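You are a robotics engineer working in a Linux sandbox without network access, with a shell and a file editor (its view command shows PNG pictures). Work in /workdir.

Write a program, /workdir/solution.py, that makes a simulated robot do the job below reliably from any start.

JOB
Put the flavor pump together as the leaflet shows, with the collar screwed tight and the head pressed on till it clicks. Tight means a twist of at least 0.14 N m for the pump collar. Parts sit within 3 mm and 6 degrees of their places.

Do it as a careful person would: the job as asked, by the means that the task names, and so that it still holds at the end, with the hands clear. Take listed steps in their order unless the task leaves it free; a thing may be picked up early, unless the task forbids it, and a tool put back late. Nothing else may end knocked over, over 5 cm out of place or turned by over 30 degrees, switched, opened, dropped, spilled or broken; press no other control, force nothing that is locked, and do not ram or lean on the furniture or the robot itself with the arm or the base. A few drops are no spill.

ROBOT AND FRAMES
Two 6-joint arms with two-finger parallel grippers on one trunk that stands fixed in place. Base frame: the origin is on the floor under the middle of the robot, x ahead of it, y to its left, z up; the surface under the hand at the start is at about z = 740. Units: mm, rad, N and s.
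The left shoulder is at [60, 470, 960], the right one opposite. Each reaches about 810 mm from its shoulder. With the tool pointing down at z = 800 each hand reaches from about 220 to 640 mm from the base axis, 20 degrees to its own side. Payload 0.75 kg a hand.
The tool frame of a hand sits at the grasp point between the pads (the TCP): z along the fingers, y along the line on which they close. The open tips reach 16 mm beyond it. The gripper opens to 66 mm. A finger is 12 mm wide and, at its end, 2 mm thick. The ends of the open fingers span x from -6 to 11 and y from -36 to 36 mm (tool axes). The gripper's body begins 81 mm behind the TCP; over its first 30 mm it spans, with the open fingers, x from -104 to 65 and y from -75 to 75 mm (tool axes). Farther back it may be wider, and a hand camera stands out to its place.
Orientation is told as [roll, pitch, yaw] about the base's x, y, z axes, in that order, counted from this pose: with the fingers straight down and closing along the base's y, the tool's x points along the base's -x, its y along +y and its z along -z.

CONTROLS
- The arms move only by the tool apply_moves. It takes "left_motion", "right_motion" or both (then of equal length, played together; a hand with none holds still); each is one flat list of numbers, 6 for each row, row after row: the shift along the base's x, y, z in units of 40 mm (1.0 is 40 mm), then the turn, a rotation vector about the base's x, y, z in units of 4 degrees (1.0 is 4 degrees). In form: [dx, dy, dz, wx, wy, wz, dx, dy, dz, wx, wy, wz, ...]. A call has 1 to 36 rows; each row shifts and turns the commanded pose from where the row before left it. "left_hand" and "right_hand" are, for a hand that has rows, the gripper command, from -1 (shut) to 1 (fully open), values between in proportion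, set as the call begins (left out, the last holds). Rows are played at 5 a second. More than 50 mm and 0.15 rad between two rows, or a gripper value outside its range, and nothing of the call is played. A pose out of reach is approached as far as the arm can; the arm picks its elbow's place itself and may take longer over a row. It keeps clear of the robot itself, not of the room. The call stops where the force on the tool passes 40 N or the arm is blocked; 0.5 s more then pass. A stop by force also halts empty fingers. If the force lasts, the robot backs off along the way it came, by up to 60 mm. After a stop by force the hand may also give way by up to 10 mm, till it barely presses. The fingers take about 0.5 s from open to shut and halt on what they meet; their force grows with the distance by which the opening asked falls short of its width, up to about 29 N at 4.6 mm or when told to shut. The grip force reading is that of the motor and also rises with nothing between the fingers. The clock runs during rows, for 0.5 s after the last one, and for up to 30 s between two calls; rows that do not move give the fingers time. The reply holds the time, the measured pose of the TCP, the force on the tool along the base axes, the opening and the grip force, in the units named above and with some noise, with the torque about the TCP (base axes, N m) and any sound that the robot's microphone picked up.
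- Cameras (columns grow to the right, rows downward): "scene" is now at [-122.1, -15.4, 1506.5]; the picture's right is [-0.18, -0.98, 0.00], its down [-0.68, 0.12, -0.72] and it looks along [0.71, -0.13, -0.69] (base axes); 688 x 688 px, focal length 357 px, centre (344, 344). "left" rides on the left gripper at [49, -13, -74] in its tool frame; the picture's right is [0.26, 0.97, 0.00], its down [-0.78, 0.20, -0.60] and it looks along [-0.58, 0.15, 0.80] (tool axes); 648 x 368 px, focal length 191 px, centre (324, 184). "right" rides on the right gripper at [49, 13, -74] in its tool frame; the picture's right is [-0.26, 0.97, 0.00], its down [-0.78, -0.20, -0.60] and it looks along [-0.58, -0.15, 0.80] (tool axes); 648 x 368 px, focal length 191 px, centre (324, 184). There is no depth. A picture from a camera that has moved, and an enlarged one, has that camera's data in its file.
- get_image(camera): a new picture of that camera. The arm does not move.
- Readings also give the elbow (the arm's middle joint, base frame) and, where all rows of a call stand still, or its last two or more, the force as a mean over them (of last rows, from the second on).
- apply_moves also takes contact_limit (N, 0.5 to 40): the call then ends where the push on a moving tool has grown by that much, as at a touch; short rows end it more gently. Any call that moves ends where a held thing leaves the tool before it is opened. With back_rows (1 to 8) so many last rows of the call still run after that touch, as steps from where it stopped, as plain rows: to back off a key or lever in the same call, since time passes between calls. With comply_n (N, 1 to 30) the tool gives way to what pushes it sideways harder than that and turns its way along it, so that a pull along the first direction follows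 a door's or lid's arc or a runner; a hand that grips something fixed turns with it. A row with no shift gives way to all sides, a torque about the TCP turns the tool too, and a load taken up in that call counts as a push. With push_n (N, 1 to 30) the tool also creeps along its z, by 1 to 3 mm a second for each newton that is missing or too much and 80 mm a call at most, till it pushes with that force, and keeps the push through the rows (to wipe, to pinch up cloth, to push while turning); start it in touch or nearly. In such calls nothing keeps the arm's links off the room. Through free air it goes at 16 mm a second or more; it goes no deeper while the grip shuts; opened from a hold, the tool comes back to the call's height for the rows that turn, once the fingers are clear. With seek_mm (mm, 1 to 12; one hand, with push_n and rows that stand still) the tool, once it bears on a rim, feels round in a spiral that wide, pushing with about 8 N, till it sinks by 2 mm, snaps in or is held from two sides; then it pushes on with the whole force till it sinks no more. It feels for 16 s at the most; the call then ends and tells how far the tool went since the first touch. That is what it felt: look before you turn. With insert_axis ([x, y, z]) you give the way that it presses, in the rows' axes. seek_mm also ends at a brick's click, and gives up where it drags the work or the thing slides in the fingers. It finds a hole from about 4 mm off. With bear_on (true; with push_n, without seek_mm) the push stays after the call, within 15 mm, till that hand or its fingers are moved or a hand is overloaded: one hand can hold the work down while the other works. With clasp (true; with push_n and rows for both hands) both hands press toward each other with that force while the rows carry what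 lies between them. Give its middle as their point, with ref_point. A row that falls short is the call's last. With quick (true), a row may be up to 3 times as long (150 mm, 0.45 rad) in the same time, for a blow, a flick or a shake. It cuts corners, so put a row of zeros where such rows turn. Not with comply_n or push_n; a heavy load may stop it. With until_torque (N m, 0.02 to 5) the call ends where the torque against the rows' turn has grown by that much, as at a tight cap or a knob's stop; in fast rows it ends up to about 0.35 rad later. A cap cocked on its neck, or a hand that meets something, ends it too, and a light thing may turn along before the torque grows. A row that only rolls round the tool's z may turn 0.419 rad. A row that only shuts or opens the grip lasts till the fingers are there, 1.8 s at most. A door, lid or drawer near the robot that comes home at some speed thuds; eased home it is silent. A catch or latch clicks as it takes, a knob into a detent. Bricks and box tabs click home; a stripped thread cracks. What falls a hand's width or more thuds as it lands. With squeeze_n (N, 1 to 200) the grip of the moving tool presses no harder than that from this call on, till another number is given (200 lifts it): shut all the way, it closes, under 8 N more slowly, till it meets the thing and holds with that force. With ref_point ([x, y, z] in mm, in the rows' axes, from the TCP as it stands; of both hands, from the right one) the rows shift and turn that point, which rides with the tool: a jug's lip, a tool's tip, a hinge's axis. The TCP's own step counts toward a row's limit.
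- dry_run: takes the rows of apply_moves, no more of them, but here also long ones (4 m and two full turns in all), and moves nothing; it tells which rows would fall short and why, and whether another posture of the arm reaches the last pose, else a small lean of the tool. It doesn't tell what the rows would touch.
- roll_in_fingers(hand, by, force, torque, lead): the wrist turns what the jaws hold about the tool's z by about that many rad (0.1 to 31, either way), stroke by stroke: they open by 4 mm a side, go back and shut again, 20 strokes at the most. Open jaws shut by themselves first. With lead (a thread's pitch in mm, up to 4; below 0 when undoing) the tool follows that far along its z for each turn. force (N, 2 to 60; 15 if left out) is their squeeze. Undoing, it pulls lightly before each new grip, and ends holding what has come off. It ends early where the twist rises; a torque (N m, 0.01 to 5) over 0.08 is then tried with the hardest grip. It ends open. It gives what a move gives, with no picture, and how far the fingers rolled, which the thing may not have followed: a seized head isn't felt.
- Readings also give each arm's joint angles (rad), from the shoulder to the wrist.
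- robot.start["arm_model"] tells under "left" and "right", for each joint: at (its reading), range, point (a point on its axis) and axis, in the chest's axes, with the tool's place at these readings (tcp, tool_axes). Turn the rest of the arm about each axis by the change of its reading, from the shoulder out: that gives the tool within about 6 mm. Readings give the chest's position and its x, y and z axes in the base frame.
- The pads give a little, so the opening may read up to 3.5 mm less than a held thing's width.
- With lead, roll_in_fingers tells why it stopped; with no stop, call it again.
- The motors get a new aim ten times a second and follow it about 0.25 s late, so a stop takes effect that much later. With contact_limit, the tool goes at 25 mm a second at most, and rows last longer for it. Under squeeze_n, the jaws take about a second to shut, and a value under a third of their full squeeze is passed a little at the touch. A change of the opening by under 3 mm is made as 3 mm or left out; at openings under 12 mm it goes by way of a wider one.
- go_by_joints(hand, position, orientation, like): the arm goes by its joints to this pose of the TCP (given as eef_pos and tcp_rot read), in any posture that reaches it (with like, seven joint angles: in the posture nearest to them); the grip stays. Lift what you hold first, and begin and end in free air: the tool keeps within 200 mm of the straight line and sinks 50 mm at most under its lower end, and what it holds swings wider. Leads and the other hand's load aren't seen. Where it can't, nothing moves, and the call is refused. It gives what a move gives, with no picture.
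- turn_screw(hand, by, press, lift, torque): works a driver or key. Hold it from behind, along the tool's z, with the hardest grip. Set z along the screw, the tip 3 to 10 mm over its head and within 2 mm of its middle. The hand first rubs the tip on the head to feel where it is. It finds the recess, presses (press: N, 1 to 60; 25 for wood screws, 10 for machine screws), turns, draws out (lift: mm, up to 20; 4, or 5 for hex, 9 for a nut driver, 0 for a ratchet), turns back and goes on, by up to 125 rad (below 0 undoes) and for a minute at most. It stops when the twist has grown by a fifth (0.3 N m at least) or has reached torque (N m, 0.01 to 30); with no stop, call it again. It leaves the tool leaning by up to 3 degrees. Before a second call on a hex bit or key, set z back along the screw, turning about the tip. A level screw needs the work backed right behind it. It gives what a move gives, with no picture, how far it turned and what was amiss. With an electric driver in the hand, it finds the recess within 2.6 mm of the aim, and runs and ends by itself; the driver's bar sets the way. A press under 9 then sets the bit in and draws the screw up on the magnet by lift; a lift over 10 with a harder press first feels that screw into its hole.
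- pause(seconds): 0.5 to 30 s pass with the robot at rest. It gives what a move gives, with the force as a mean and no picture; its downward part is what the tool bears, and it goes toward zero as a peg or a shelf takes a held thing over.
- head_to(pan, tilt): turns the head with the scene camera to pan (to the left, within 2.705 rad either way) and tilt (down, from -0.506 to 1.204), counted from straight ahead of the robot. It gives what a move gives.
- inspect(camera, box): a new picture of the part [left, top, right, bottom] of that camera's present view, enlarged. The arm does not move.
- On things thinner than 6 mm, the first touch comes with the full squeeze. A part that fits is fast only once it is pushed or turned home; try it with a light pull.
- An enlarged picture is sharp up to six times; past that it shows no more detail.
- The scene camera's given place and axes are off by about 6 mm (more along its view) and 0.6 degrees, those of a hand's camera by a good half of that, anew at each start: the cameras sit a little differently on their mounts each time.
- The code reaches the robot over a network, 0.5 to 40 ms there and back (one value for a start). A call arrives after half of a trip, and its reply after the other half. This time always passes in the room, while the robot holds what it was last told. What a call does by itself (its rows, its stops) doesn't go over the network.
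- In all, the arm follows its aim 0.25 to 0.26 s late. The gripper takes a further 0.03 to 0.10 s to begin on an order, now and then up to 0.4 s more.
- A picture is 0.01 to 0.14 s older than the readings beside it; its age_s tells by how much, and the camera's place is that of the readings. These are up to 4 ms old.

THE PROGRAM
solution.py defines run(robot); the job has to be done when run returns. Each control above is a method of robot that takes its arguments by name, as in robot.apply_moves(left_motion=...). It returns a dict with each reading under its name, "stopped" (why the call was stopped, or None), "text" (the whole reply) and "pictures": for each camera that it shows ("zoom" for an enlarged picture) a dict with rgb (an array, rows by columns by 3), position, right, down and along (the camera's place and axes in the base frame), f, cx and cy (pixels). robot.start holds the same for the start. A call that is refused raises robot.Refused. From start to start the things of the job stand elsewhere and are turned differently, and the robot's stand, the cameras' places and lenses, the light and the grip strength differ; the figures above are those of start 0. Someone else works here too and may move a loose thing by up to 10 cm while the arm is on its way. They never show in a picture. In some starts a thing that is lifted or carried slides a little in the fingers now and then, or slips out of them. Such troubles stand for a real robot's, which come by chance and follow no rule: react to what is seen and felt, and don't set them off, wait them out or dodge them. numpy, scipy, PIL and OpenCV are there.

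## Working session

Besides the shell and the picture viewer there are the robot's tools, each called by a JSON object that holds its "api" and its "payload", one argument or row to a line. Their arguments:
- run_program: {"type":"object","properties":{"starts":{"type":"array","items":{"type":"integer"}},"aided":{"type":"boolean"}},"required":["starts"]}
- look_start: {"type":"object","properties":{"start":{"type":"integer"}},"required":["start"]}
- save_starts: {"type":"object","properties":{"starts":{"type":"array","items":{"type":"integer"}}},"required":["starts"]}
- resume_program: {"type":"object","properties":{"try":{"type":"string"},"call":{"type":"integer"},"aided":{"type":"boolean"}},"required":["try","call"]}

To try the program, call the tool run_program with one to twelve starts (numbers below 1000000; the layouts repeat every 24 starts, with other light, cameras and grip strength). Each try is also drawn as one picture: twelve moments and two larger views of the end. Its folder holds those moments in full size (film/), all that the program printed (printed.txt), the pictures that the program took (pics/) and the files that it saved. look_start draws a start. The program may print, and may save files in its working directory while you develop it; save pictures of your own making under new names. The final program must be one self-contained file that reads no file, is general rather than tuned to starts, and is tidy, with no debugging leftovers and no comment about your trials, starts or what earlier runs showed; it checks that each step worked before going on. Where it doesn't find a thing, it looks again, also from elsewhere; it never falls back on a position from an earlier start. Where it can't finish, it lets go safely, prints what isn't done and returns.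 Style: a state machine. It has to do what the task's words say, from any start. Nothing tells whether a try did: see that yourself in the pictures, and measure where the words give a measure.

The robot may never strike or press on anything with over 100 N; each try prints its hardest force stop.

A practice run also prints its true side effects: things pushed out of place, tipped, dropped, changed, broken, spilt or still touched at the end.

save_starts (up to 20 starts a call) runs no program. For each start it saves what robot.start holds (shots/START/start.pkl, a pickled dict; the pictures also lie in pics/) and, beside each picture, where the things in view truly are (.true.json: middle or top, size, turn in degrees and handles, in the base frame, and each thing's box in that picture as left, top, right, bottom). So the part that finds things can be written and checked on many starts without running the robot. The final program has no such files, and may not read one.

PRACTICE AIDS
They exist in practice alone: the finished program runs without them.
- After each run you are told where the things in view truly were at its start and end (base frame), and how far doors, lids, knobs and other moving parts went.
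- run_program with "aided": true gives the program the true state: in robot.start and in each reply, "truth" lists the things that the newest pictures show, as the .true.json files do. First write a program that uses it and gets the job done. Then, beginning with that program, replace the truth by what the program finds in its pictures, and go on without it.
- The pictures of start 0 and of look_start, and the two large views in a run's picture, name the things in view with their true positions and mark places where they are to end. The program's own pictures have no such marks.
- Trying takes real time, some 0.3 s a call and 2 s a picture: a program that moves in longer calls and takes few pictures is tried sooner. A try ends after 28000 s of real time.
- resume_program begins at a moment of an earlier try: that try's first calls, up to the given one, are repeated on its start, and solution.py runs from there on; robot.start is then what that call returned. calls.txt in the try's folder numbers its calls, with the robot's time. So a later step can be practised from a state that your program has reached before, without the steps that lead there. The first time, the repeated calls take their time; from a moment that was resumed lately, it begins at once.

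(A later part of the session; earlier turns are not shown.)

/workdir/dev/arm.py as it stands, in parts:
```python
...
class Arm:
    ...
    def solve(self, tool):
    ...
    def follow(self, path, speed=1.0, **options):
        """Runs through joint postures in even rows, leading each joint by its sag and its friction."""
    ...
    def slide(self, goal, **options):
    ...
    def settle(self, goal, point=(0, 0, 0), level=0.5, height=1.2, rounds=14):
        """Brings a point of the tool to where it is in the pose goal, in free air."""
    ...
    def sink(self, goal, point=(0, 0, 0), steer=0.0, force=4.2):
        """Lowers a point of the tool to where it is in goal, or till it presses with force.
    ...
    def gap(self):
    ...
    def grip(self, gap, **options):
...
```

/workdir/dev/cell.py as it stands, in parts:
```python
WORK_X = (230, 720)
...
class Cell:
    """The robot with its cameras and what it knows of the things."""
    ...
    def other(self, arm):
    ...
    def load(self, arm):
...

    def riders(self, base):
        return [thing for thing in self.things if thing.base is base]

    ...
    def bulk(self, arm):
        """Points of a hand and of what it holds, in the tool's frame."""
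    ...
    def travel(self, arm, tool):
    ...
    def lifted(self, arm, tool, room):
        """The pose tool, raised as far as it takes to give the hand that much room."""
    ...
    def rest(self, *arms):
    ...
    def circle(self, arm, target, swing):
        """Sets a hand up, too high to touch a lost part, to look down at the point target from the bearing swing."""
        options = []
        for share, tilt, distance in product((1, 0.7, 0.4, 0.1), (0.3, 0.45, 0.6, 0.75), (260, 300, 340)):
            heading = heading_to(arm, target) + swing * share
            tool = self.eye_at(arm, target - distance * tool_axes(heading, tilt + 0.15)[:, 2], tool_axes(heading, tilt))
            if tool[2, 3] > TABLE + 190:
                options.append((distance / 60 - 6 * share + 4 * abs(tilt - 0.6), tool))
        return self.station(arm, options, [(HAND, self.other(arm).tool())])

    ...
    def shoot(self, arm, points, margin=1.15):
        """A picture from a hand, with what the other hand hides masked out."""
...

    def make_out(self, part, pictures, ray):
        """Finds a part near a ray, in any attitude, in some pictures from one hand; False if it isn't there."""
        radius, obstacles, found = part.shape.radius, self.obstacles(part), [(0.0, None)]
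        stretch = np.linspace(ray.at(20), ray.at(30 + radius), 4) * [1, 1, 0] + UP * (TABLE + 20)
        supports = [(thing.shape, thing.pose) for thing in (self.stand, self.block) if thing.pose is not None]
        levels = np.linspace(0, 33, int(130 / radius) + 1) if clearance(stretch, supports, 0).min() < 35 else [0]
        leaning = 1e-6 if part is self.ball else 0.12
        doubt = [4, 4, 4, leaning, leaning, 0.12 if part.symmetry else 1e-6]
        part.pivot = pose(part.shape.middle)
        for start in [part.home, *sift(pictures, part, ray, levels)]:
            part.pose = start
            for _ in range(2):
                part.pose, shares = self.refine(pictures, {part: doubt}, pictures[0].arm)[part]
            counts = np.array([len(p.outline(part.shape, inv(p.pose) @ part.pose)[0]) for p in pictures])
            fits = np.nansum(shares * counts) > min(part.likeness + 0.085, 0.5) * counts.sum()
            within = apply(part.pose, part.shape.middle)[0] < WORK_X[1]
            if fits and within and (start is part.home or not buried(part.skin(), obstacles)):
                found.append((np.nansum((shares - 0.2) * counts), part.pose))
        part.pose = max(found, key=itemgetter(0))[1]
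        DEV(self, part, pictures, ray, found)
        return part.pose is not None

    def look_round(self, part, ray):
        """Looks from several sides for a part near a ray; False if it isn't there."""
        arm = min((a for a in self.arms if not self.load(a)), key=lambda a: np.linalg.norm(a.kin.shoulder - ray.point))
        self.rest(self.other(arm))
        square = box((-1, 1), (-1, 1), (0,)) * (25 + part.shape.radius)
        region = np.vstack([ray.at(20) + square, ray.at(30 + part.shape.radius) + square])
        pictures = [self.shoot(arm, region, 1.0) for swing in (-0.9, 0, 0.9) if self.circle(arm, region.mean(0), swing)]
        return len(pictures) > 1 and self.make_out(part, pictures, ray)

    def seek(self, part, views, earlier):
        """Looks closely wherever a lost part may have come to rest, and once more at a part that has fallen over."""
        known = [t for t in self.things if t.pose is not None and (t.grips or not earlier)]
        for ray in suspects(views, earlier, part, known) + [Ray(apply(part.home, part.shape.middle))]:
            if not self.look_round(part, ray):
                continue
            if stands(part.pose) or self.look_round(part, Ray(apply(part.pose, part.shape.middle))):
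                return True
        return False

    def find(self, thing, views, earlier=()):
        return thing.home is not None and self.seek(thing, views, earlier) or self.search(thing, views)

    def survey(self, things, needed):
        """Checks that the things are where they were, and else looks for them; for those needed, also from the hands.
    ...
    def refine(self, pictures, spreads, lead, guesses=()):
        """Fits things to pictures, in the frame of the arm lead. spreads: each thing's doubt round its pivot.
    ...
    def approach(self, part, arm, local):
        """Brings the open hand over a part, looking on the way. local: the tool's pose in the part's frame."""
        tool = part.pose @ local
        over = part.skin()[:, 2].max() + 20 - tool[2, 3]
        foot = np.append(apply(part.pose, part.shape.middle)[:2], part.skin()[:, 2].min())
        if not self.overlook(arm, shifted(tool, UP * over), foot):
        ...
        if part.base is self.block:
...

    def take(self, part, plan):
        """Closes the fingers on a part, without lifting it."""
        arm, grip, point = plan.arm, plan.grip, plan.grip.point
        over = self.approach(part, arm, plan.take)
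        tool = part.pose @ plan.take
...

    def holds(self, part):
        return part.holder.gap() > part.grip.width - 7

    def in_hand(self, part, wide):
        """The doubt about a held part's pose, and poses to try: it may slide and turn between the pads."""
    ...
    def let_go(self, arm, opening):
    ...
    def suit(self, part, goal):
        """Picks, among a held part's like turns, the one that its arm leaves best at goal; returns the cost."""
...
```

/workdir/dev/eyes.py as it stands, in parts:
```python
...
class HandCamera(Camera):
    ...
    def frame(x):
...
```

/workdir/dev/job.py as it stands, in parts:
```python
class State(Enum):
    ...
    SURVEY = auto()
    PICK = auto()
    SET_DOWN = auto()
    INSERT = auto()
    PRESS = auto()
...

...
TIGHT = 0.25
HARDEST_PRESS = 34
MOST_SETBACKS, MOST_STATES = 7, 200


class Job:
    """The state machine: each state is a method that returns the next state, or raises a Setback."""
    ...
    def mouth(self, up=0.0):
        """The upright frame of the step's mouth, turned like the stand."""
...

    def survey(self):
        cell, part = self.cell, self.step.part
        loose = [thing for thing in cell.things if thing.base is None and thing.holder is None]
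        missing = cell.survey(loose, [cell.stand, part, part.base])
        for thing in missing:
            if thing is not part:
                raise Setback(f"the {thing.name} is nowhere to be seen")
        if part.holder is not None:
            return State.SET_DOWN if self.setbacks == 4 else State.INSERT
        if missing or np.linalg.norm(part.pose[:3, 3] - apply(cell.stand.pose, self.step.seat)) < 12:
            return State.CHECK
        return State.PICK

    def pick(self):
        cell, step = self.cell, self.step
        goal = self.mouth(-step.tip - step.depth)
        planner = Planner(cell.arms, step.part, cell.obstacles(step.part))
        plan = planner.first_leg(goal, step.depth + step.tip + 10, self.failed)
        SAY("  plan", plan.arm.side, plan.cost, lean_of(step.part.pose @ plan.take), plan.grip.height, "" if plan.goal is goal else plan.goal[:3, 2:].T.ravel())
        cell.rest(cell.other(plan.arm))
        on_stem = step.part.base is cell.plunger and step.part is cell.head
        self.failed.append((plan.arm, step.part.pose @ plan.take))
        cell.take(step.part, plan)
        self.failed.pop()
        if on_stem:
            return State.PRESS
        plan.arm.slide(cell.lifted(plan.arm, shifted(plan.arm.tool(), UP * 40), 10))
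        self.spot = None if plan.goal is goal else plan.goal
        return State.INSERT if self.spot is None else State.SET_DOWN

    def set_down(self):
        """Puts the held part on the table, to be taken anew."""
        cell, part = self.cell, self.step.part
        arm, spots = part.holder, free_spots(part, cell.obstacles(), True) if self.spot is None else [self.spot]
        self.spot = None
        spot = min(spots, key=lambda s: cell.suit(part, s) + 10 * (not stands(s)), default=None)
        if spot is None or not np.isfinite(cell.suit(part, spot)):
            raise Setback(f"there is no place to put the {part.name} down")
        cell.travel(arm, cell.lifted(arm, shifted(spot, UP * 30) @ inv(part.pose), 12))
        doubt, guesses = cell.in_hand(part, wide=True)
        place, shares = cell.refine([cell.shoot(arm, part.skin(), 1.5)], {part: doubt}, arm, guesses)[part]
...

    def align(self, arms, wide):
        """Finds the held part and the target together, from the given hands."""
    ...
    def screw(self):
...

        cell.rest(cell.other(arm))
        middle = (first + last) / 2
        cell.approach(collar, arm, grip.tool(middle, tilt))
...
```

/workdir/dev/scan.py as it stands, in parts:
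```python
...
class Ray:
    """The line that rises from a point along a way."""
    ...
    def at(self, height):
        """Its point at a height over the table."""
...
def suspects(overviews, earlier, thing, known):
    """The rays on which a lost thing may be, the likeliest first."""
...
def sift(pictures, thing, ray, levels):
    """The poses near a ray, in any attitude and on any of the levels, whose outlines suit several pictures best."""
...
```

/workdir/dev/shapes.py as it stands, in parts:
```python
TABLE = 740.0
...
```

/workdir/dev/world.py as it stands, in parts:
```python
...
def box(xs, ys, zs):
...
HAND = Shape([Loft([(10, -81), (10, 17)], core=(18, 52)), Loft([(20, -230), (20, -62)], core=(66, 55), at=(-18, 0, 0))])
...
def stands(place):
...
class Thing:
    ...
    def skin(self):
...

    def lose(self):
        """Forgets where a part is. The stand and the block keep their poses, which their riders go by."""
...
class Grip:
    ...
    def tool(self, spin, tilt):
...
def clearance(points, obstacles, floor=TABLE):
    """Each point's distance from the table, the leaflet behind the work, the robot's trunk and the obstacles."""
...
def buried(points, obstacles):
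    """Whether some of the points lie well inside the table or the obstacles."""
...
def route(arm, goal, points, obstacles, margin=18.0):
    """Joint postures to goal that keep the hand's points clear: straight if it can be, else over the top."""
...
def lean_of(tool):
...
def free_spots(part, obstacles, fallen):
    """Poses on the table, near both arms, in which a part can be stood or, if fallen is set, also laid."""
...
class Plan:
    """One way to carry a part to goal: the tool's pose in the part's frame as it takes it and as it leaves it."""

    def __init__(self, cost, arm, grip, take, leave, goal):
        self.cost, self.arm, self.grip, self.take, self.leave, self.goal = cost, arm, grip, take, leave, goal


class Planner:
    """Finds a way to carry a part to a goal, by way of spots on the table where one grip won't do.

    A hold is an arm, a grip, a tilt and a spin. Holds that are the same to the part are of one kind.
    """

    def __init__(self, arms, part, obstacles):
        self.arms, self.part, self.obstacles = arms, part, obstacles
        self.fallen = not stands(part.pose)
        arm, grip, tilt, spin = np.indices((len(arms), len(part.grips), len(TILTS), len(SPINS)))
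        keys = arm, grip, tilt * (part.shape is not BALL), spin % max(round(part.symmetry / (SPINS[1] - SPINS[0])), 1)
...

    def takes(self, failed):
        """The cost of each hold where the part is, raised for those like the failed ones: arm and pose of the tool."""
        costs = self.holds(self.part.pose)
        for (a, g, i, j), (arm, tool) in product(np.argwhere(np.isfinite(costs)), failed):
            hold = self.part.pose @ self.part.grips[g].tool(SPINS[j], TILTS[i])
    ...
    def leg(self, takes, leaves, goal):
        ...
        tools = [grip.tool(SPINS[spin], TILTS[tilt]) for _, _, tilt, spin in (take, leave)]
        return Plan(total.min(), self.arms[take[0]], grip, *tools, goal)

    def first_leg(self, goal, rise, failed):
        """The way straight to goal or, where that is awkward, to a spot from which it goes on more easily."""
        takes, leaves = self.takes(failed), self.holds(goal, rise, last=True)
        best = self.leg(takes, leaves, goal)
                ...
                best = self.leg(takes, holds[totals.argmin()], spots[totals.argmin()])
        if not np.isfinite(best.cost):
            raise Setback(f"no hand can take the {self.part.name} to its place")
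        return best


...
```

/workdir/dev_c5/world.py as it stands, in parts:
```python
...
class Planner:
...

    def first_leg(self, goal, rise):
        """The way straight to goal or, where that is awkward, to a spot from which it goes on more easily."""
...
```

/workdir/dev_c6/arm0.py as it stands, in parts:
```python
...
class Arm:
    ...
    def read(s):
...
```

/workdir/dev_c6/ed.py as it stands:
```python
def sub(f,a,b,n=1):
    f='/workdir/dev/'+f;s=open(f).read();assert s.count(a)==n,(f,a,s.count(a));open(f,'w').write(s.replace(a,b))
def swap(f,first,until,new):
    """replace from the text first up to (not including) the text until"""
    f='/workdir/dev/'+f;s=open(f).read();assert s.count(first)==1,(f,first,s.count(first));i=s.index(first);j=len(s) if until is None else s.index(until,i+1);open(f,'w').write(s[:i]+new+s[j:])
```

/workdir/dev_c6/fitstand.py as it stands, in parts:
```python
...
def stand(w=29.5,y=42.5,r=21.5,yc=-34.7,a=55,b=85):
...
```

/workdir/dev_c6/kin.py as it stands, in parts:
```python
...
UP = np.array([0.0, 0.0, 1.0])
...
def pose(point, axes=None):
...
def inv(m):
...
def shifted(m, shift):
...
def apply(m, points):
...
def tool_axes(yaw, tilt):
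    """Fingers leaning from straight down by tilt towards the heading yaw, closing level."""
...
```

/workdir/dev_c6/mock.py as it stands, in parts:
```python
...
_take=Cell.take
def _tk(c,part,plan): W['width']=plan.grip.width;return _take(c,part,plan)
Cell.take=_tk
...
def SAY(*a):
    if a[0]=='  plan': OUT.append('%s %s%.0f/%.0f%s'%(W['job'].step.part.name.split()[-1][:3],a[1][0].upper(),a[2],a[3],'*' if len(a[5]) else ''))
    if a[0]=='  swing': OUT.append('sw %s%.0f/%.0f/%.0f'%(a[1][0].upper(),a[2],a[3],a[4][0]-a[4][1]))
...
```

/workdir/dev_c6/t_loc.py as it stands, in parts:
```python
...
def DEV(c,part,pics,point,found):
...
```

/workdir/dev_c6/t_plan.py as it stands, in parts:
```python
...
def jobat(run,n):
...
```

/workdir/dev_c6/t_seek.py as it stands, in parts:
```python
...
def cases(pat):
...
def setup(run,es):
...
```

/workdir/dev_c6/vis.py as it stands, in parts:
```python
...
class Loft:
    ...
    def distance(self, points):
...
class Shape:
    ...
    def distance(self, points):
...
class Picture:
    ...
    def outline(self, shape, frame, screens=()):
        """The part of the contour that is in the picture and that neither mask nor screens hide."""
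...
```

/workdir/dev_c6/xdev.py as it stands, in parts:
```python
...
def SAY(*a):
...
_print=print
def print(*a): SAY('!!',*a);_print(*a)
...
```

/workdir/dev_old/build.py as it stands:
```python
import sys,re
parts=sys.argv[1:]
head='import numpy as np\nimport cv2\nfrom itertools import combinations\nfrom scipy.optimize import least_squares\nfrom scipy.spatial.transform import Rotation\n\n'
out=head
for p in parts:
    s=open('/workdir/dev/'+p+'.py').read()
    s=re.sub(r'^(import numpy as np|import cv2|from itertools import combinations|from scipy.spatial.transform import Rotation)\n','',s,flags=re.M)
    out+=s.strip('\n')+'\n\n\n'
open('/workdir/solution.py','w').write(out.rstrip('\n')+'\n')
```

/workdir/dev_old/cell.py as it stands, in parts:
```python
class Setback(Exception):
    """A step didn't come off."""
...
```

```bash
cd /workdir/dev; cat > t_s2.py <<'E'
exec(open('/workdir/dev/t_seek.py').read().split("if __name__=='__main__':\n    k,m")[0])
want=[int(a) for a in sys.argv[2:]]
for run,n,es in cases(sys.argv[1]):
    if n not in want: continue
    c,t,pics,ray,got,u=setup(run,es);t.likeness-=0.1;print(run[4:],n,t.name,ray.point[:2].round(),u and (u['centre'],u['tilt']),[int(p.f) for p in pics],end='');c.make_out(t,pics,ray)
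E
(python3 t_s2.py 033_start145 2 3 4 9 10 11 12 13 > /tmp/a.txt 2>&1 &); python3 t_s2.py 033_start145 16 20 21 33 52 53 56 > /tmp/b.txt 2>&1; sleep 25; cat /tmp/a.txt /tmp/b.txt
```

```text
start145 2 jar [527.  98.] ([517.0, 100.0, 768.0], 90) [308, 233, 222]   0.37 [517. 102. 766.] [0.38 0.41 0.29] [(67, 89, 91, 89), (37, 32, -1, 49)]
start145 3 jar [464.  90.] ([517.0, 100.0, 768.0], 90) [317, 231, 241]   0.38 [517. 102. 766.] [0.46 0.31 0.33] [(72, 90, 91, 89)]
start145 4 jar [512. 162.] ([517.0, 100.0, 768.0], 90) [293, 243, 190]   0.35 [517. 103. 768.] [0.38 0.32 0.33] [(55, 88, 92, 88)]
start145 9 jar [532.  87.] ([517.0, 100.0, 768.0], 90) [277, 242, 190]   None None None []
start145 10 jar [ 717. -104.] ([517.0, 100.0, 768.0], 90) [274, 245, 286]   0.34 [ 710. -109.  815.] [0.35 0.47 0.22] [(79, 92, -85, 8)]
start145 11 jar [717.  56.] ([517.0, 100.0, 768.0], 90) [243, 286, 272]   0.33 [713.  15. 790.] [0.27 0.33 0.38] [(56, 154, 179, 74)]
start145 12 jar [350. 399.] ([517.0, 100.0, 768.0], 90) [242, 380, 260]   None None None []
start145 16 jar [530.  98.] ([517.0, 100.0, 768.0], 90) [308, 228, 226]   0.38 [516. 102. 766.] [0.39 0.42 0.33] [(72, 89, 91, 89)]
start145 20 jar [539. -60.] ([517.0, 100.0, 768.0], 90) [268, 266, 307]   None None None []
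start145 21 jar [532.  87.] ([517.0, 100.0, 768.0], 90) [278, 242, 190]   None None None []
start145 33 jar [547.  90.] ([517.0, 100.0, 768.0], 90) [329, 190, 212]   0.35 [517. 103. 770.] [0.37 0.32 0.37] [(58, 88, 92, 1), (37, 89, -88, 0)]
start145 52 jar [530.  98.] ([517.0, 100.0, 768.0], 90) [311, 233, 222]   0.38 [516. 102. 766.] [0.38 0.43 0.33] [(79, 89, 91, 89), (39, 85, -89, 89)]
start145 53 jar [517. 102.] ([517.0, 100.0, 768.0], 90) [296, 267, 262]   0.4 [515. 103. 768.] [0.36 0.42 0.42] [(95, 89, 92, 88), (50, 86, -89, 0)]
start145 56 jar [587.  98.] ([576.0, 87.0, 768.0], 90) [303, 237, 190]   0.42 [576.  90. 766.] [0.43 0.38 0.45] [(90, 90, 82, 88), (38, 122, 172, 52)]
```

```bash
cd /workdir/dev; python3 - <<'E'
exec(open('ed.py').read())
sub('cell.py','tool_axes(heading, tilt + 0.15)[:, 2]','tool_axes(heading, tilt + 0.22)[:, 2]')
swap('cell.py','    def make_out(self','    def find(self','''    def make_out(self, part, pictures, ray):
        """Finds a part near a ray, in any attitude, in some pictures from one hand; False if it isn't there.

        A part that has a pose already must show more plainly than one that is yet to be spotted.
        """
        radius, obstacles, found = part.shape.radius, self.obstacles(part), [(0.0, None)]
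        known = [place for place in (part.home, part.pose) if place is not None]
        least = min(part.likeness + (0.035 if part.pose is None else 0.085), 0.5)
        stretch = np.linspace(ray.at(20), ray.at(30 + radius), 4) * [1, 1, 0] + UP * (TABLE + 20)
        supports = [(thing.shape, thing.pose) for thing in (self.stand, self.block) if thing.pose is not None]
        levels = np.linspace(0, 33, int(130 / radius) + 1) if clearance(stretch, supports, 0).min() < 35 else [0]
        leaning = 1e-6 if part is self.ball else 0.12
        doubt = [4, 4, 4, leaning, leaning, 0.12 if part.symmetry else 1e-6]
        part.pivot = pose(part.shape.middle)
        for k, part.pose in enumerate(known + sift(pictures, part, ray, levels)):
            for _ in range(2):
                part.pose, shares = self.refine(pictures, {part: doubt}, pictures[0].arm)[part]
            counts = np.array([len(p.outline(part.shape, inv(p.pose) @ part.pose)[0]) for p in pictures])
            fits = np.nansum(shares * counts) > least * counts.sum() and part.middle()[0] < WORK_X[1]
            if fits and (k < len(known) or not buried(part.skin(), obstacles)):
                found.append((np.nansum((shares - 0.2) * counts), part.pose))
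        part.pose = max(found, key=itemgetter(0))[1]
        DEV(self, part, pictures, ray, found)
        return part.pose is not None

    def look_round(self, part, ray, region):
        """Looks from several sides at the points region, for a part near a ray; False if it isn't there."""
        arm = min((a for a in self.arms if not self.load(a)), key=lambda a: np.linalg.norm(a.kin.shoulder - ray.point))
        self.rest(self.other(arm))
        pictures = [self.shoot(arm, region, 1.0) for swing in (-0.9, 0, 0.9) if self.circle(arm, region.mean(0), swing)]
        return len(pictures) > 1 and self.make_out(part, pictures, ray)

    def seek(self, part, views, earlier):
        """Looks wherever a lost part may have come to rest, and once more, closely, where it seems to be."""
        known = [t for t in self.things if t.pose is not None and (t.grips or not earlier)]
        square = box((-1, 1), (-1, 1), (0,)) * (25 + part.shape.radius)
        for ray in suspects(views, earlier, part, known) + [Ray(apply(part.home, part.shape.middle))]:
            if self.look_round(part, ray, np.vstack([ray.at(20) + square, ray.at(30 + part.shape.radius) + square])):
                near = np.vstack([part.skin() + corner for corner in box((-14, 14), (-14, 14), (0,))])
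                if self.look_round(part, Ray(part.middle()), near):
                    return True
            part.pose = None
        return False

''')
sub('world.py','''    def lose(self):''','''    def middle(self):
        return apply(self.place(), self.shape.middle)

    def lose(self):''')
sub('cell.py','np.append(apply(part.pose, part.shape.middle)[:2], part.skin()','np.append(part.middle()[:2], part.skin()')
# clearing a neighbour away
sub('world.py','''    def first_leg(self, goal, rise, failed):
        """The way straight to goal or, where that is awkward, to a spot from which it goes on more easily."""
''','''    def away_from(self, point):
        """The way to a spot that is well away from a point; None if there is none."""
        takes = self.takes([])
        plans = [self.leg(takes, self.holds(spot), spot) for spot in free_spots(self.part, self.obstacles, self.fallen)
                 if np.linalg.norm((spot[:3, 3] - point)[:2]) > 130]
        return min((plan for plan in plans if np.isfinite(plan.cost)), key=lambda plan: plan.cost, default=None)

    def first_leg(self, goal, rise, failed):
        """The way to goal or, where that is awkward, to a spot from which it goes on better; None if there is none."""
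''')
sub('world.py','''        if not np.isfinite(best.cost):
            raise Setback(f"no hand can take the {self.part.name} to its place")
        return best
''','''        return best if np.isfinite(best.cost) else None
''')
sub('job.py','''    PICK = auto()
''','''    PICK = auto()
    MAKE_ROOM = auto()
''')
swap('job.py','    def survey(self):','    def align(self','''    def survey(self):
        cell, part = self.cell, self.step.part
        for thing in cell.survey(cell.loose(), [cell.stand, part, part.base]):
            if thing is not part:
                raise Setback(f"the {thing.name} is nowhere to be seen")
        if cell.held():
            return State.INSERT if cell.held() is part and self.setbacks != 4 else State.SET_DOWN
        if part.pose is None or np.linalg.norm(part.pose[:3, 3] - apply(cell.stand.pose, self.step.seat)) < 12:
            return State.CHECK
        return State.PICK

    def pick(self):
        cell, step = self.cell, self.step
        goal = self.mouth(-step.tip - step.depth)
        planner = Planner(cell.arms, step.part, cell.obstacles(step.part))
        plan = planner.first_leg(goal, step.depth + step.tip + 10, self.failed)
        if plan is None:
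            return State.MAKE_ROOM
        SAY("  plan", plan.arm.side, plan.cost, lean_of(step.part.pose @ plan.take), plan.grip.height, "" if plan.goal is goal else plan.goal[:3, 2:].T.ravel())
        on_stem = step.part.base is cell.plunger and step.part is cell.head
        self.failed.append((plan.arm, step.part.pose @ plan.take))
        cell.take(step.part, plan)
        self.failed.pop()
        if on_stem:
            return State.PRESS
        cell.lift(plan.arm)
        self.spot = None if plan.goal is goal else plan.goal
        return State.INSERT if self.spot is None else State.SET_DOWN

    def make_room(self):
        """Takes away a loose part that is too near to the step's part for the fingers."""
        cell, part = self.cell, self.step.part
        others = [thing for thing in cell.loose() if thing.grips and thing is not part and thing.pose is not None]
        gaps = {thing: clearance(part.skin(), [(thing.shape, thing.pose)], floor=0).min() for thing in others}
        for thing in sorted((thing for thing in others if gaps[thing] < 40), key=gaps.get):
            plan = Planner(cell.arms, thing, cell.obstacles(thing)).away_from(part.middle())
            if plan:
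                SAY("  plan", thing.name, plan.arm.side, plan.cost, lean_of(thing.pose @ plan.take), plan.goal[:3, 2:].T.ravel())
                cell.take(thing, plan)
                cell.lift(plan.arm)
                self.spot = plan.goal
                return State.SET_DOWN
        raise Setback(f"no hand can take the {part.name} to its place")

    def set_down(self):
        """Puts the held part on the table, to be taken anew."""
        cell, part = self.cell, self.cell.held()
        arm, spots = part.holder, free_spots(part, cell.obstacles(), True) if self.spot is None else [self.spot]
        self.spot = None
        spot = min(spots, key=lambda s: cell.suit(part, s) + 10 * (not stands(s)), default=None)
        if spot is None or not np.isfinite(cell.suit(part, spot)):
            raise Setback(f"there is no place to put the {part.name} down")
        cell.travel(arm, cell.lifted(arm, shifted(spot, UP * 30) @ inv(part.pose), 12))
        doubt, guesses = cell.in_hand(part, wide=True)
        place, shares = cell.refine([cell.shoot(arm, part.skin(), 1.5)], {part: doubt}, arm, guesses)[part]
        if shares[0] > part.likeness:
            part.pose = place
        middle = apply(part.pose, part.shape.middle)
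        arm.slide(shifted(spot, UP * 15) @ inv(part.pose), contact_limit=12)
        arm.settle(shifted(spot, UP * 10) @ inv(part.pose), middle, 2, 3)
        arm.sink(shifted(spot, UP * -10) @ inv(part.pose), middle, force=3.5)
        cell.let_go(arm, part.grip.opening)
        part.pose = shifted(spot, (part.pose - spot)[:3, 3] * [1, 1, 0])
        if not stands(spot):
            part.lose()
        return State.SURVEY

''')
sub('cell.py','''    def riders(self, base):''','''    def held(self):
        return next((thing for thing in self.things if thing.holder), None)

    def loose(self):
        return [thing for thing in self.things if thing.base is None and thing.holder is None]

    def riders(self, base):''')
sub('cell.py','''        """Brings the open hand over a part, looking on the way. local: the tool's pose in the part's frame."""
''','''        """Brings the open hand over a part, looking on the way. local: the tool's pose in the part's frame."""
        self.rest(self.other(arm))
''')
sub('job.py','''        cell.rest(cell.other(arm))
        middle = (first + last) / 2''','''        middle = (first + last) / 2''')
sub('cell.py','''    def holds(self, part):''','''    def lift(self, arm):
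        arm.slide(self.lifted(arm, shifted(arm.tool(), UP * 40), 10))

    def holds(self, part):''')
sub('cell.py','''        for k, part.pose in enumerate(known + sift(pictures, part, ray, levels)):
''','''        for k, start in enumerate(known + sift(pictures, part, ray, levels)):
            part.pose = start
''')
E
grep -n "missing" job.py cell.py; cat xres.py; ls ../runs/033_start146/ck ../runs/033_start145/ck | tr '\n' ' '
```

```text
cell.py:249:        Returns the needed things that are missing.
cell.py:252:        missing = [thing for thing in things if thing.pose is None or confirm(views, thing, thing.pose)[0] < 1]
cell.py:254:        for thing in missing:
cell.py:256:        missing = [thing for thing in missing if not self.find(thing, views, thing.seen) and thing in needed]
cell.py:260:        views = self.hand_views() if missing else []
cell.py:261:        return [thing for thing in missing if not self.find(thing, views)]
RESUME=('030_start121',184)
_l2=Link.__call__
class Done(BaseException): pass
def _shown(self,control,**kw):
    r=_l2(self,control,**kw)
    if 'out of reach' in r['text']:
        _print(NCALL[0],{k:np.round(np.reshape(v,(-1,6)),2) if 'motion' in k else v for k,v in kw.items()},r['text'][:500]);raise ValueError
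    return r
Link.__call__=_shown
../runs/033_start145/ck: 2.pkl 220.pkl 226.pkl 228.pkl 28.pkl 31.pkl 360.pkl 366.pkl 368.pkl 500.pkl 506.pkl 508.pkl 641.pkl 647.pkl 649.pkl 65.pkl 674.pkl 69.pkl 712.pkl 716.pkl 719.pkl 72.pkl 744.pkl 777.pkl 791.pkl 814.pkl 843.pkl 876.pkl 882.pkl  ../runs/033_start146/ck: 112.pkl 115.pkl 119.pkl 133.pkl 168.pkl 172.pkl 175.pkl 2.pkl 209.pkl 212.pkl 216.pkl 219.pkl 222.pkl 225.pkl 228.pkl 230.pkl 233.pkl 235.pkl 238.pkl 28.pkl 31.pkl 61.pkl 75.pkl 79.pkl 
```

```bash
cd /workdir/dev; python3 - <<'E'
exec(open('ed.py').read())
sub('job.py','''clearance(part.skin(), [(thing.shape, thing.pose)], floor=0).min() for thing in others}''','''thing.shape.distance(apply(inv(thing.pose), part.skin())).min() for thing in others}''')
E
cat > t_x.py <<'E'
exec(open('/workdir/dev/t_plan.py').read())
job=jobat('033_start146',209);c=job.cell;part=job.step.part
others=[t for t in c.loose() if t.grips and t is not part and t.pose is not None]
for t in others:
    g=t.shape.distance(apply(inv(t.pose), part.skin())).min()
    if g<40:
        t0=time.time();p=Planner(c.arms,t,c.obstacles(t)).away_from(part.middle());print(t.name,g,p and (p.arm.side,p.cost,p.goal[:3,3]),time.time()-t0)
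E
python3 t_x.py; echo "RESUME=('033_start146',209)" > xres.py; sed -i "s/^DROPS={[^}]*}/DROPS={}/" xslip.py; python3 build.py xdev xslip xres
```

```text
collar 4.221795153220182 ('left', np.float64(2.116488586810655), array([340., -60., 740.])) 1.7744553089141846
cup 10.840637635871861 ('left', np.float64(0.994377654858084), array([340., -60., 740.])) 1.8993852138519287
```

{"api": "resume_program", "payload": {
  "try": "033_start146",
  "call": 209,
  "aided": true
}}

```text
start 146: the program ran to its end; ended at 883 s after 243 calls; force stops 0; side effects: none; picture: runs/034_start146/film.png
truly, at the start (base frame, mm): pump stand middle [526.0, -78.0, 755.0], turned -77.0 degrees; square pump jar middle [647.0, 117.0, 792.0], turned -85.0 degrees; pump barrel middle [608.0, -201.0, 801.0], turned -93.0 degrees; return spring middle [605.0, -251.0, 781.0], turned -93.0 degrees; pump plunger middle [602.0, -296.0, 800.0], turned -93.0 degrees; dose ring middle [366.0, -107.0, 747.0], turned -75.0 degrees; dosing cup middle [393.0, 69.0, 766.0], turned -63.0 degrees; pump collar middle [471.0, 122.0, 757.0], turned -104.0 degrees; pump head middle [481.0, -354.0, 754.0], turned -4.0 degrees; drying block middle [604.0, -271.0, 757.0], turned -93.0 degrees
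truly, at the end (base frame, mm): pump stand middle [526.0, -78.0, 755.0], turned -77.0 degrees; square pump jar middle [567.0, -69.0, 800.0], turned 102.0 degrees; pump barrel middle [608.0, -201.0, 801.0], turned -93.0 degrees; return spring middle [605.0, -251.0, 781.0], turned -93.0 degrees; pump plunger middle [602.0, -296.0, 800.0], turned -93.0 degrees; dose ring middle [366.0, -107.0, 747.0], turned -75.0 degrees; dosing cup middle [393.0, 176.0, 766.0], turned -158.0 degrees; pump collar middle [341.0, -60.0, 757.0], turned -45.0 degrees; pump head middle [481.0, -354.0, 754.0], turned -4.0 degrees; hub cap middle [468.0, 445.0, 748.0], turned -90.0 degrees; wing nut middle [463.0, 515.0, 750.0], turned -20.0 degrees; crank grip middle [543.0, 460.0, 760.0], turned -90.0 degrees; wing nut middle [463.0, 590.0, 750.0], turned -70.0 degrees; churn crank middle [545.0, 562.0, 754.0], turned -85.0 degrees; drying block middle [604.0, -271.0, 757.0], turned -93.0 degrees; churn bridge middle [628.0, 515.0, 746.0], turned -93.0 degrees
The pump is put together.
```

```bash
cd /workdir/dev; grep -vE '^ {4}[0-9]' ../runs/034_start146/say.txt | cut -c1-150 | head -30; echo "RESUME=('033_start145',72)" > xres.py; python3 build.py xdev xslip xres
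```

```text
RECOVER jar call 209 t 427 cpu 0 MB 169
SURVEY jar call 212 t 430 cpu 0 MB 170
PICK jar call 216 t 437 cpu 2 MB 218
MAKE_ROOM jar call 216 t 437 cpu 48 MB 218
  plan collar left 2.12 25.0 [  0.   0.   1. 340. -60. 740.]
  gripped [-1.2   1.01 -1.03] 42.6
SET_DOWN jar call 236 t 494 cpu 50 MB 218
SURVEY jar call 249 t 515 cpu 51 MB 218
PICK jar call 253 t 520 cpu 52 MB 223
  plan left 2.31 4.76 55 [  0.87   0.5    0.   284.53 213.75 768.04]
  gripped [ 0.    0.35 -0.9 ] 55.4
SET_DOWN jar call 290 t 591 cpu 91 MB 223
SURVEY jar call 302 t 611 cpu 92 MB 223
  made out 17 jar [314. 231. 760.] [331.04 239.7  767.85] [(152, 88, 30, 89), (80, 89, -150, 1)]
   truth jar [326.0, 244.0, 768.0] [740.0, 796.0] 30.0 90 @ 315
  made out 18 jar [331.04 239.7  767.85] [331.86 239.7  767.04] [(364, 90, 29, 89)]
   truth jar [326.0, 244.0, 768.0] [740.0, 796.0] 30.0 90 @ 325
PICK jar call 325 t 680 cpu 127 MB 257
  plan left 3.19 50.39 55 [  0.   0.   1. 400.   0. 740.]
  gripped [-0.48  0.12 -1.44] 55.4
SET_DOWN jar call 355 t 746 cpu 166 MB 257
SURVEY jar call 368 t 768 cpu 167 MB 257
PICK jar call 373 t 777 cpu 168 MB 257
  plan right 1.62 35.0 100 
  gripped [ 0.05 -0.24 -0.84] 35.4
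INSERT jar call 410 t 822 cpu 169 MB 257
  sunk 20.76 [-0.91  0.69] 4.53 35.4
CHECK jar call 443 t 863 cpu 173 MB 257
  seated [-0.13  0.13  0.82] [-0.16  0.08  1.09]
   truth jar [567.0, -69.0, 800.0] [748.0, 853.0] 102.0 0 @ 450
```

{"api": "resume_program", "payload": {
  "try": "033_start145",
  "call": 72,
  "aided": true
}}

```text
start 145: the program ran to its end; ended at 855 s after 296 calls; force stops 0; side effects: none; picture: runs/035_start145/film.png
truly, at the start (base frame, mm): pump stand middle [500.0, -46.0, 755.0], turned -112.0 degrees; square pump jar middle [580.0, 109.0, 792.0], turned -79.0 degrees; pump barrel middle [572.0, -201.0, 801.0], turned -59.0 degrees; return spring middle [598.0, -244.0, 781.0], turned -59.0 degrees; pump plunger middle [621.0, -282.0, 800.0], turned -59.0 degrees; dose ring middle [347.0, -132.0, 747.0], turned -117.0 degrees; dosing cup middle [490.0, 106.0, 766.0], turned -90.0 degrees; pump collar middle [547.0, 199.0, 757.0], turned -126.0 degrees; pump head middle [419.0, -275.0, 754.0], turned 6.0 degrees; drying block middle [608.0, -261.0, 757.0], turned -59.0 degrees
truly, at the end (base frame, mm): pump stand middle [500.0, -46.0, 755.0], turned -112.0 degrees; square pump jar middle [540.0, -61.0, 800.0], turned -22.0 degrees; pump barrel middle [572.0, -201.0, 801.0], turned -59.0 degrees; valve ball middle [644.0, -321.0, 776.0], turned -59.0 degrees; return spring middle [598.0, -244.0, 781.0], turned -59.0 degrees; pump plunger middle [621.0, -282.0, 800.0], turned -59.0 degrees; dose ring middle [347.0, -132.0, 747.0], turned -117.0 degrees; dosing cup middle [460.0, 105.0, 766.0], turned -89.0 degrees; pump collar middle [547.0, 199.0, 757.0], turned -126.0 degrees; pump head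 middle [419.0, -275.0, 754.0], turned 6.0 degrees; hub cap middle [468.0, 445.0, 748.0], turned -90.0 degrees; wing nut middle [463.0, 515.0, 750.0], turned -20.0 degrees; crank grip middle [543.0, 460.0, 760.0], turned -90.0 degrees; wing nut middle [463.0, 590.0, 750.0], turned -70.0 degrees; churn crank middle [545.0, 562.0, 754.0], turned -85.0 degrees; drying block middle [608.0, -261.0, 757.0], turned -59.0 degrees
Setback: the jar isn't where it should be
Setback: the jar isn't where it should be
Setback: the jar isn't where it should be
The pump is put together.
```

```bash
cd /workdir; cat runs/035_start145/say.txt | cut -c1-190 | head -70
```

```text
SURVEY jar call 72 t 129 cpu 0 MB 223
  made out 2 jar [530.  98. 760.] [515.71 102.4  767.83] [(85, 89, 91, 88)]
   truth jar [517.0, 100.0, 768.0] [740.0, 796.0] -179.0 90 @ 86
  made out 3 jar [515.71 102.4  767.83] [517.77 103.53 766.12] [(273, 90, 91, 0)]
   truth jar [517.0, 100.0, 768.0] [740.0, 796.0] -179.0 90 @ 96
  made out 4 cup [443.  90. 760.] [459.46 107.29 765.49] [(130, 0, -34, 64)]
   truth cup [460.0, 105.0, 766.0] [740.0, 792.0] -89.0 0 @ 106
  made out 5 cup [459.46 107.29 765.49] [458.67 107.47 766.37] [(350, 0, 154, 55)]
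   truth cup [460.0, 105.0, 766.0] [740.0, 792.0] -89.0 0 @ 116
PICK jar call 116 t 282 cpu 51 MB 251
  plan left 32.97 25.07 100 
    6 jar [0.42] [-3.3 -0.7  0.5  0.1 -0.1  0.3]
    7 jar [0.45 0.47] [-0.7  0.1 -1.8  0.4 -0.3 -0.4]
  gripped [-1.54  0.36 -0.34] 34.3
INSERT jar call 145 t 347 cpu 103 MB 251
    9 jar [0.26 0.68 0.23 0.69] [ -2.7  -0.4 -11.   -0.9   0.3   1.2] [-0.7 -1.3  0.9 -0.  -0.1  0.2]
!! Setback: the jar isn't where it should be
RECOVER jar call 151 t 362 cpu 105 MB 251
SURVEY jar call 154 t 367 cpu 105 MB 251
INSERT jar call 160 t 384 cpu 106 MB 251
    11 jar [0.31  nan 0.27 0.69] [  4.   -0.2 -13.5  -0.2  -0.5   0.1] [ 0.9 -0.   4.1  0.2 -0.3 -0. ]
    13 jar [0.27  nan 0.21 0.68] [-0.9  0.2  0.5  0.5  0.1  0. ] [ 2.8  0.2 -2.1  0.1 -0.2  0. ]
!! Setback: the jar isn't where it should be
RECOVER jar call 173 t 410 cpu 109 MB 251
SURVEY jar call 176 t 414 cpu 109 MB 251
INSERT jar call 182 t 431 cpu 110 MB 261
    15 jar [0.21  nan 0.27 0.69] [  1.2   0.1 -19.2  -0.6   1.5   3.2] [ 2.1 -0.7 -0.8  0.  -0.1  0. ]
!! Setback: the jar isn't where it should be
RECOVER jar call 189 t 450 cpu 113 MB 261
SURVEY jar call 192 t 456 cpu 113 MB 261
SET_DOWN jar call 198 t 472 cpu 114 MB 261
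    16 jar [0.46] [ -1.2  -0.1 -26.9   0.4  12.9  -0.5]
SURVEY jar call 215 t 501 cpu 115 MB 261
  made out 17 jar [302.  98. 760.] [297.7   74.01 765.65] [(136, 90, 115, 0), (82, 89, -64, 89)]
   truth jar [298.0, 73.0, 768.0] [740.0, 796.0] 25.0 90 @ 230
  made out 18 jar [297.7   74.01 765.65] [297.84  74.87 765.88] [(332, 90, 115, 89)]
   truth jar [298.0, 73.0, 768.0] [740.0, 796.0] 25.0 90 @ 240
PICK jar call 240 t 577 cpu 148 MB 281
  plan right 4.02 29.99 55 [   0.      1.      0.    330.   -292.5   768.05]
    19 jar [0.46] [-1.2  0.4  0.6 -0.1  0.2 -0. ]
    20 jar [0.46 0.51] [ 0.1  0.2  0.5 -0.5 -0.  -0. ]
  gripped [-0.97 -1.59 -3.82] 55.6
SET_DOWN jar call 258 t 639 cpu 201 MB 281
    21 jar [0.46] [ 0.8 -0.1 -0.1 -0.3 -0.4  0.4]
SURVEY jar call 270 t 659 cpu 201 MB 281
  made out 22 jar [ 335. -254.  760.] [ 328.62 -239.47  767.21] [(104, 88, 90, 1)]
   truth jar [329.0, -242.0, 768.0] [740.0, 796.0] 1.0 90 @ 283
  made out 23 jar [ 328.62 -239.47  767.21] [ 329.39 -240.36  767.4 ] [(258, 89, 90, 89)]
   truth jar [329.0, -242.0, 768.0] [740.0, 796.0] 1.0 90 @ 293
PICK jar call 293 t 727 cpu 235 MB 281
  plan right 2.9 49.19 55 
    24 jar [0.62] [-0.6  0.9 -1.4 -2.   0.1 -0.3]
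    25 jar [0.58 0.59] [-0.5  0.2  0.6 -1.3 -0.1  0.3]
  gripped [-0.22 -1.22 -0.25] 55.6
INSERT jar call 329 t 790 cpu 237 MB 281
    27 jar [0.56 0.65 0.47 0.66] [-1.3  0.  -5.5 -0.1 -2.5  0.4] [-0.5 -1.2 -2.3  0.1  0.1  0. ]
    29 jar [0.51 0.69 0.56 0.7 ] [-0.1  0.1  0.7  0.4  0.4  0.6] [ 0.4  0.1 -0.4 -0.1  0.  -0. ]
  sunk 20.06 [-1.3 -0.7] 5.19 55.6
CHECK jar call 360 t 835 cpu 240 MB 281
    31 jar [0.41 0.7  0.42 0.73] [-1.5  1.6  0.4  0.1  0.4 -0.4] [-1.   1.1 -0.5 -0.   0.1  0.1]
  seated [-0.85  0.57  0.94] [ 0.12  0.29 -0.47]
   truth jar [540.0, -61.0, 800.0] [748.0, 853.0] -22.0 0 @ 366
FINISH barrel call 366 t 843 cpu 241 MB 281
!! The pump is put together.
```

```bash
cd /workdir/dev; python3 - <<'E'
exec(open('ed.py').read())
sub('job.py','''    MAKE_ROOM = auto()
''','')
swap('job.py','    def pick(self):','    def set_down(self','''    def clearing(self):
        """A plan to take away a loose part that is so near to the step's part that it is in the fingers' way."""
        cell, part = self.cell, self.step.part
        others = [thing for thing in cell.loose() if thing.grips and thing is not part and thing.pose is not None]
        gaps = {thing: thing.shape.distance(apply(inv(thing.pose), part.skin())).min() for thing in others}
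        plans = (Planner(cell.arms, thing, cell.obstacles(thing), self.failed).away_from(part.middle())
                 for thing in sorted(others, key=gaps.get) if gaps[thing] < 40)
        return next(filter(None, plans), None)

    def pick(self):
        cell, step = self.cell, self.step
        goal = self.mouth(-step.tip - step.depth)
        planner = Planner(cell.arms, step.part, cell.obstacles(step.part), self.failed)
        plan = planner.first_leg(goal, step.depth + step.tip + 10)
        if plan is None or plan.cost > AWKWARD:
            plan = self.clearing() or plan
        if plan is None:
            raise Setback(f"no hand can take the {step.part.name} to its place")
        SAY("  plan", plan.part.name, plan.arm.side, plan.cost, lean_of(plan.part.pose @ plan.take), plan.grip.height, "" if plan.goal is goal else plan.goal[:3, 2:].T.ravel())
        on_stem = plan.part is cell.head and cell.head.base is cell.plunger
        self.failed.append((plan.arm, plan.part.pose @ plan.take))
        cell.take(plan)
        self.failed.pop()
        if on_stem:
            return State.PRESS
        plan.arm.slide(cell.lifted(plan.arm, shifted(plan.arm.tool(), UP * 40), 10))
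        self.spot = None if plan.goal is goal else plan.goal
        return State.INSERT if self.spot is None else State.SET_DOWN

''')
sub('job.py','HARDEST_PRESS = 34\n','HARDEST_PRESS = 34\nAWKWARD = 25\n')
swap('cell.py','    def lift(self, arm):','    def holds(self, part):','')
sub('cell.py','''    def take(self, part, plan):
        """Closes the fingers on a part, without lifting it."""
        arm, grip, point = plan.arm, plan.grip, plan.grip.point
''','''    def take(self, plan):
        """Closes the fingers on a part, without lifting it."""
        part, arm, grip, point = plan.part, plan.arm, plan.grip, plan.grip.point
''')
sub('world.py','''    def __init__(self, cost, arm, grip, take, leave, goal):
        self.cost, self.arm, self.grip, self.take, self.leave, self.goal = cost, arm, grip, take, leave, goal
''','''    def __init__(self, cost, part, arm, grip, take, leave, goal):
        self.cost, self.part, self.arm, self.grip = cost, part, arm, grip
        self.take, self.leave, self.goal = take, leave, goal
''')
sub('world.py','Plan(total.min(), self.arms[take[0]]','Plan(total.min(), self.part, self.arms[take[0]]')
sub('world.py','''Holds that are the same to the part are of one kind.
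    """

    def __init__(self, arms, part, obstacles):
        self.arms, self.part, self.obstacles = arms, part, obstacles
''','''Holds that are the same to the part are of one kind.
    failed: the arm and the tool's pose of each take that didn't come off.
    """

    def __init__(self, arms, part, obstacles, failed):
        self.arms, self.part, self.obstacles, self.failed = arms, part, obstacles, failed
''')
sub('world.py','''    def takes(self, failed):
        """The cost of each hold where the part is, raised for those like the failed ones: arm and pose of the tool."""''','''    def takes(self):
        """The cost of each hold where the part is, raised for those like the failed ones."""''')
sub('world.py','np.isfinite(costs)), failed)','np.isfinite(costs)), self.failed)')
sub('world.py','self.takes([])','self.takes()')
sub('world.py','def first_leg(self, goal, rise, failed)','def first_leg(self, goal, rise)')
sub('world.py','self.takes(failed)','self.takes()')
sub('mock.py',"def _tk(c,part,plan): W['width']=plan.grip.width;return _take(c,part,plan)","def _tk(c,plan): W['width']=plan.grip.width;return _take(c,plan)")
sub('mock.py',"(W['job'].step.part.name.split()[-1][:3],a[1][0].upper(),a[2],a[3],'*' if len(a[5]) else '')","(a[1].split()[-1][:3],a[2][0].upper(),a[3],a[4],'*' if len(a[6]) else '')")
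E
cat > t_x.py <<'E'
exec(open('/workdir/dev/t_plan.py').read())
for run,n in (('033_start146',209),('035_start145',116)):
    job=jobat(run,n) if run[:3]=='033' else jobat('035_start145',n)
    p=job.clearing();print(p and (p.part.name,p.arm.side,p.cost,p.goal[:3,3]))
E
python3 t_x.py;(python3 mock.py 0 2 > /tmp/mock_a.txt 2>&1 &) ; python3 mock.py 9 11 > /tmp/mock_b.txt 2>&1; cat /tmp/mock_a.txt /tmp/mock_b.txt
```

```text
('collar', 'left', np.float64(2.116488586810655), array([340., -60., 740.]))
('cup', 'left', np.float64(0.22668897418329176), array([340.,  60., 740.]))
0 jar L6/50 | bar R8/55 | bal R7/25 | spr R6/50 | plu R6/50 | col L10/50 | sw L10/50/40 | rin L9/45 | cup L2/30 | hea R8/50 q2 0.70 INSERT collar q4 0.31 SCREW collar 7s
2 jar L13/55 | bar R5/40 | bal R4/15 | spr R3/40 | plu R2/40 | col L0/20* | col R6/40 | sw R6/40/50 | rin R4/40 | cup R2/30 | hea R4/40 q2 0.83 INSERT jar q4 0.28 INSERT jar 13s
9 jar R5/45 | bar R7/55 | bal R5/10 | spr R6/45 | plu R5/50 | col L2/30* | col R10/50 | sw R10/50/60 | rin R7/45 | cup R1/30 | hea R12/50 q2 0.65 INSERT head q4 0.28 SCREW collar 13s
11 jar L13/60 | bar R8/50 | bal R7/25 | spr R6/50 | plu R6/50 | col L3/35* | col R10/50 | sw R10/50/50 | rin R9/45 | cup L9/50 | hea R8/50 q2 0.77 INSERT barrel q4 0.30 SCREW collar 13s
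```

```bash
cd /workdir/dev; cat > xslip2.py <<'E'
CHANCE={'barrel':.4,'ball':.5,'spring':.5,'plunger':.4,'collar':.5,'dose ring':.6,'cup':.7,'head':.7};RNG=[None];MOST_SETBACKS=4
_travel=Cell.travel
def _slipping(self,arm,tool):
    part=self.load(arm)
    if RNG[0] is None: RNG[0]=np.random.default_rng(int(abs(self.link.robot.start['left_eef_pos'][0]+self.scene.pose[0,3])*100))
    if part and TAG[0]=='insert' and RNG[0].uniform()<CHANCE.pop(part.name,0):
        path=route(arm,arm.solve(tool),self.bulk(arm),self.obstacles()+[(HAND,self.other(arm).tool())]);f=RNG[0].uniform(0,.85);k=int(f*len(path))
        if k: arm.follow(path[:k])
        SAY('  drop',part.name,f,apply(part.place(),part.shape.middle),part.skin()[:,2].min()-TABLE)
        arm.grip(min(arm.gap()+12,66));arm.grip(0);raise Setback('dropped '+part.name)
    _travel(self,arm,tool)
Cell.travel=_slipping
_giveup=Job.give_up
def _skipping(self):
    part=self.step.part;s=_giveup(self)
    if part.name in('ball','spring','dose ring','cup'):
        self.cell.things.remove(part);self.steps.pop(0);self.setbacks=0;return State.SURVEY
    return s
Job.give_up=_skipping
def print(*a):
    SAY('!!',*a)
    if 'dropped' in a[0] or 'Setback' not in a[0]: _print(a[0][:40])
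E
python3 build.py xdev xslip2
```

```text
(no output)
```

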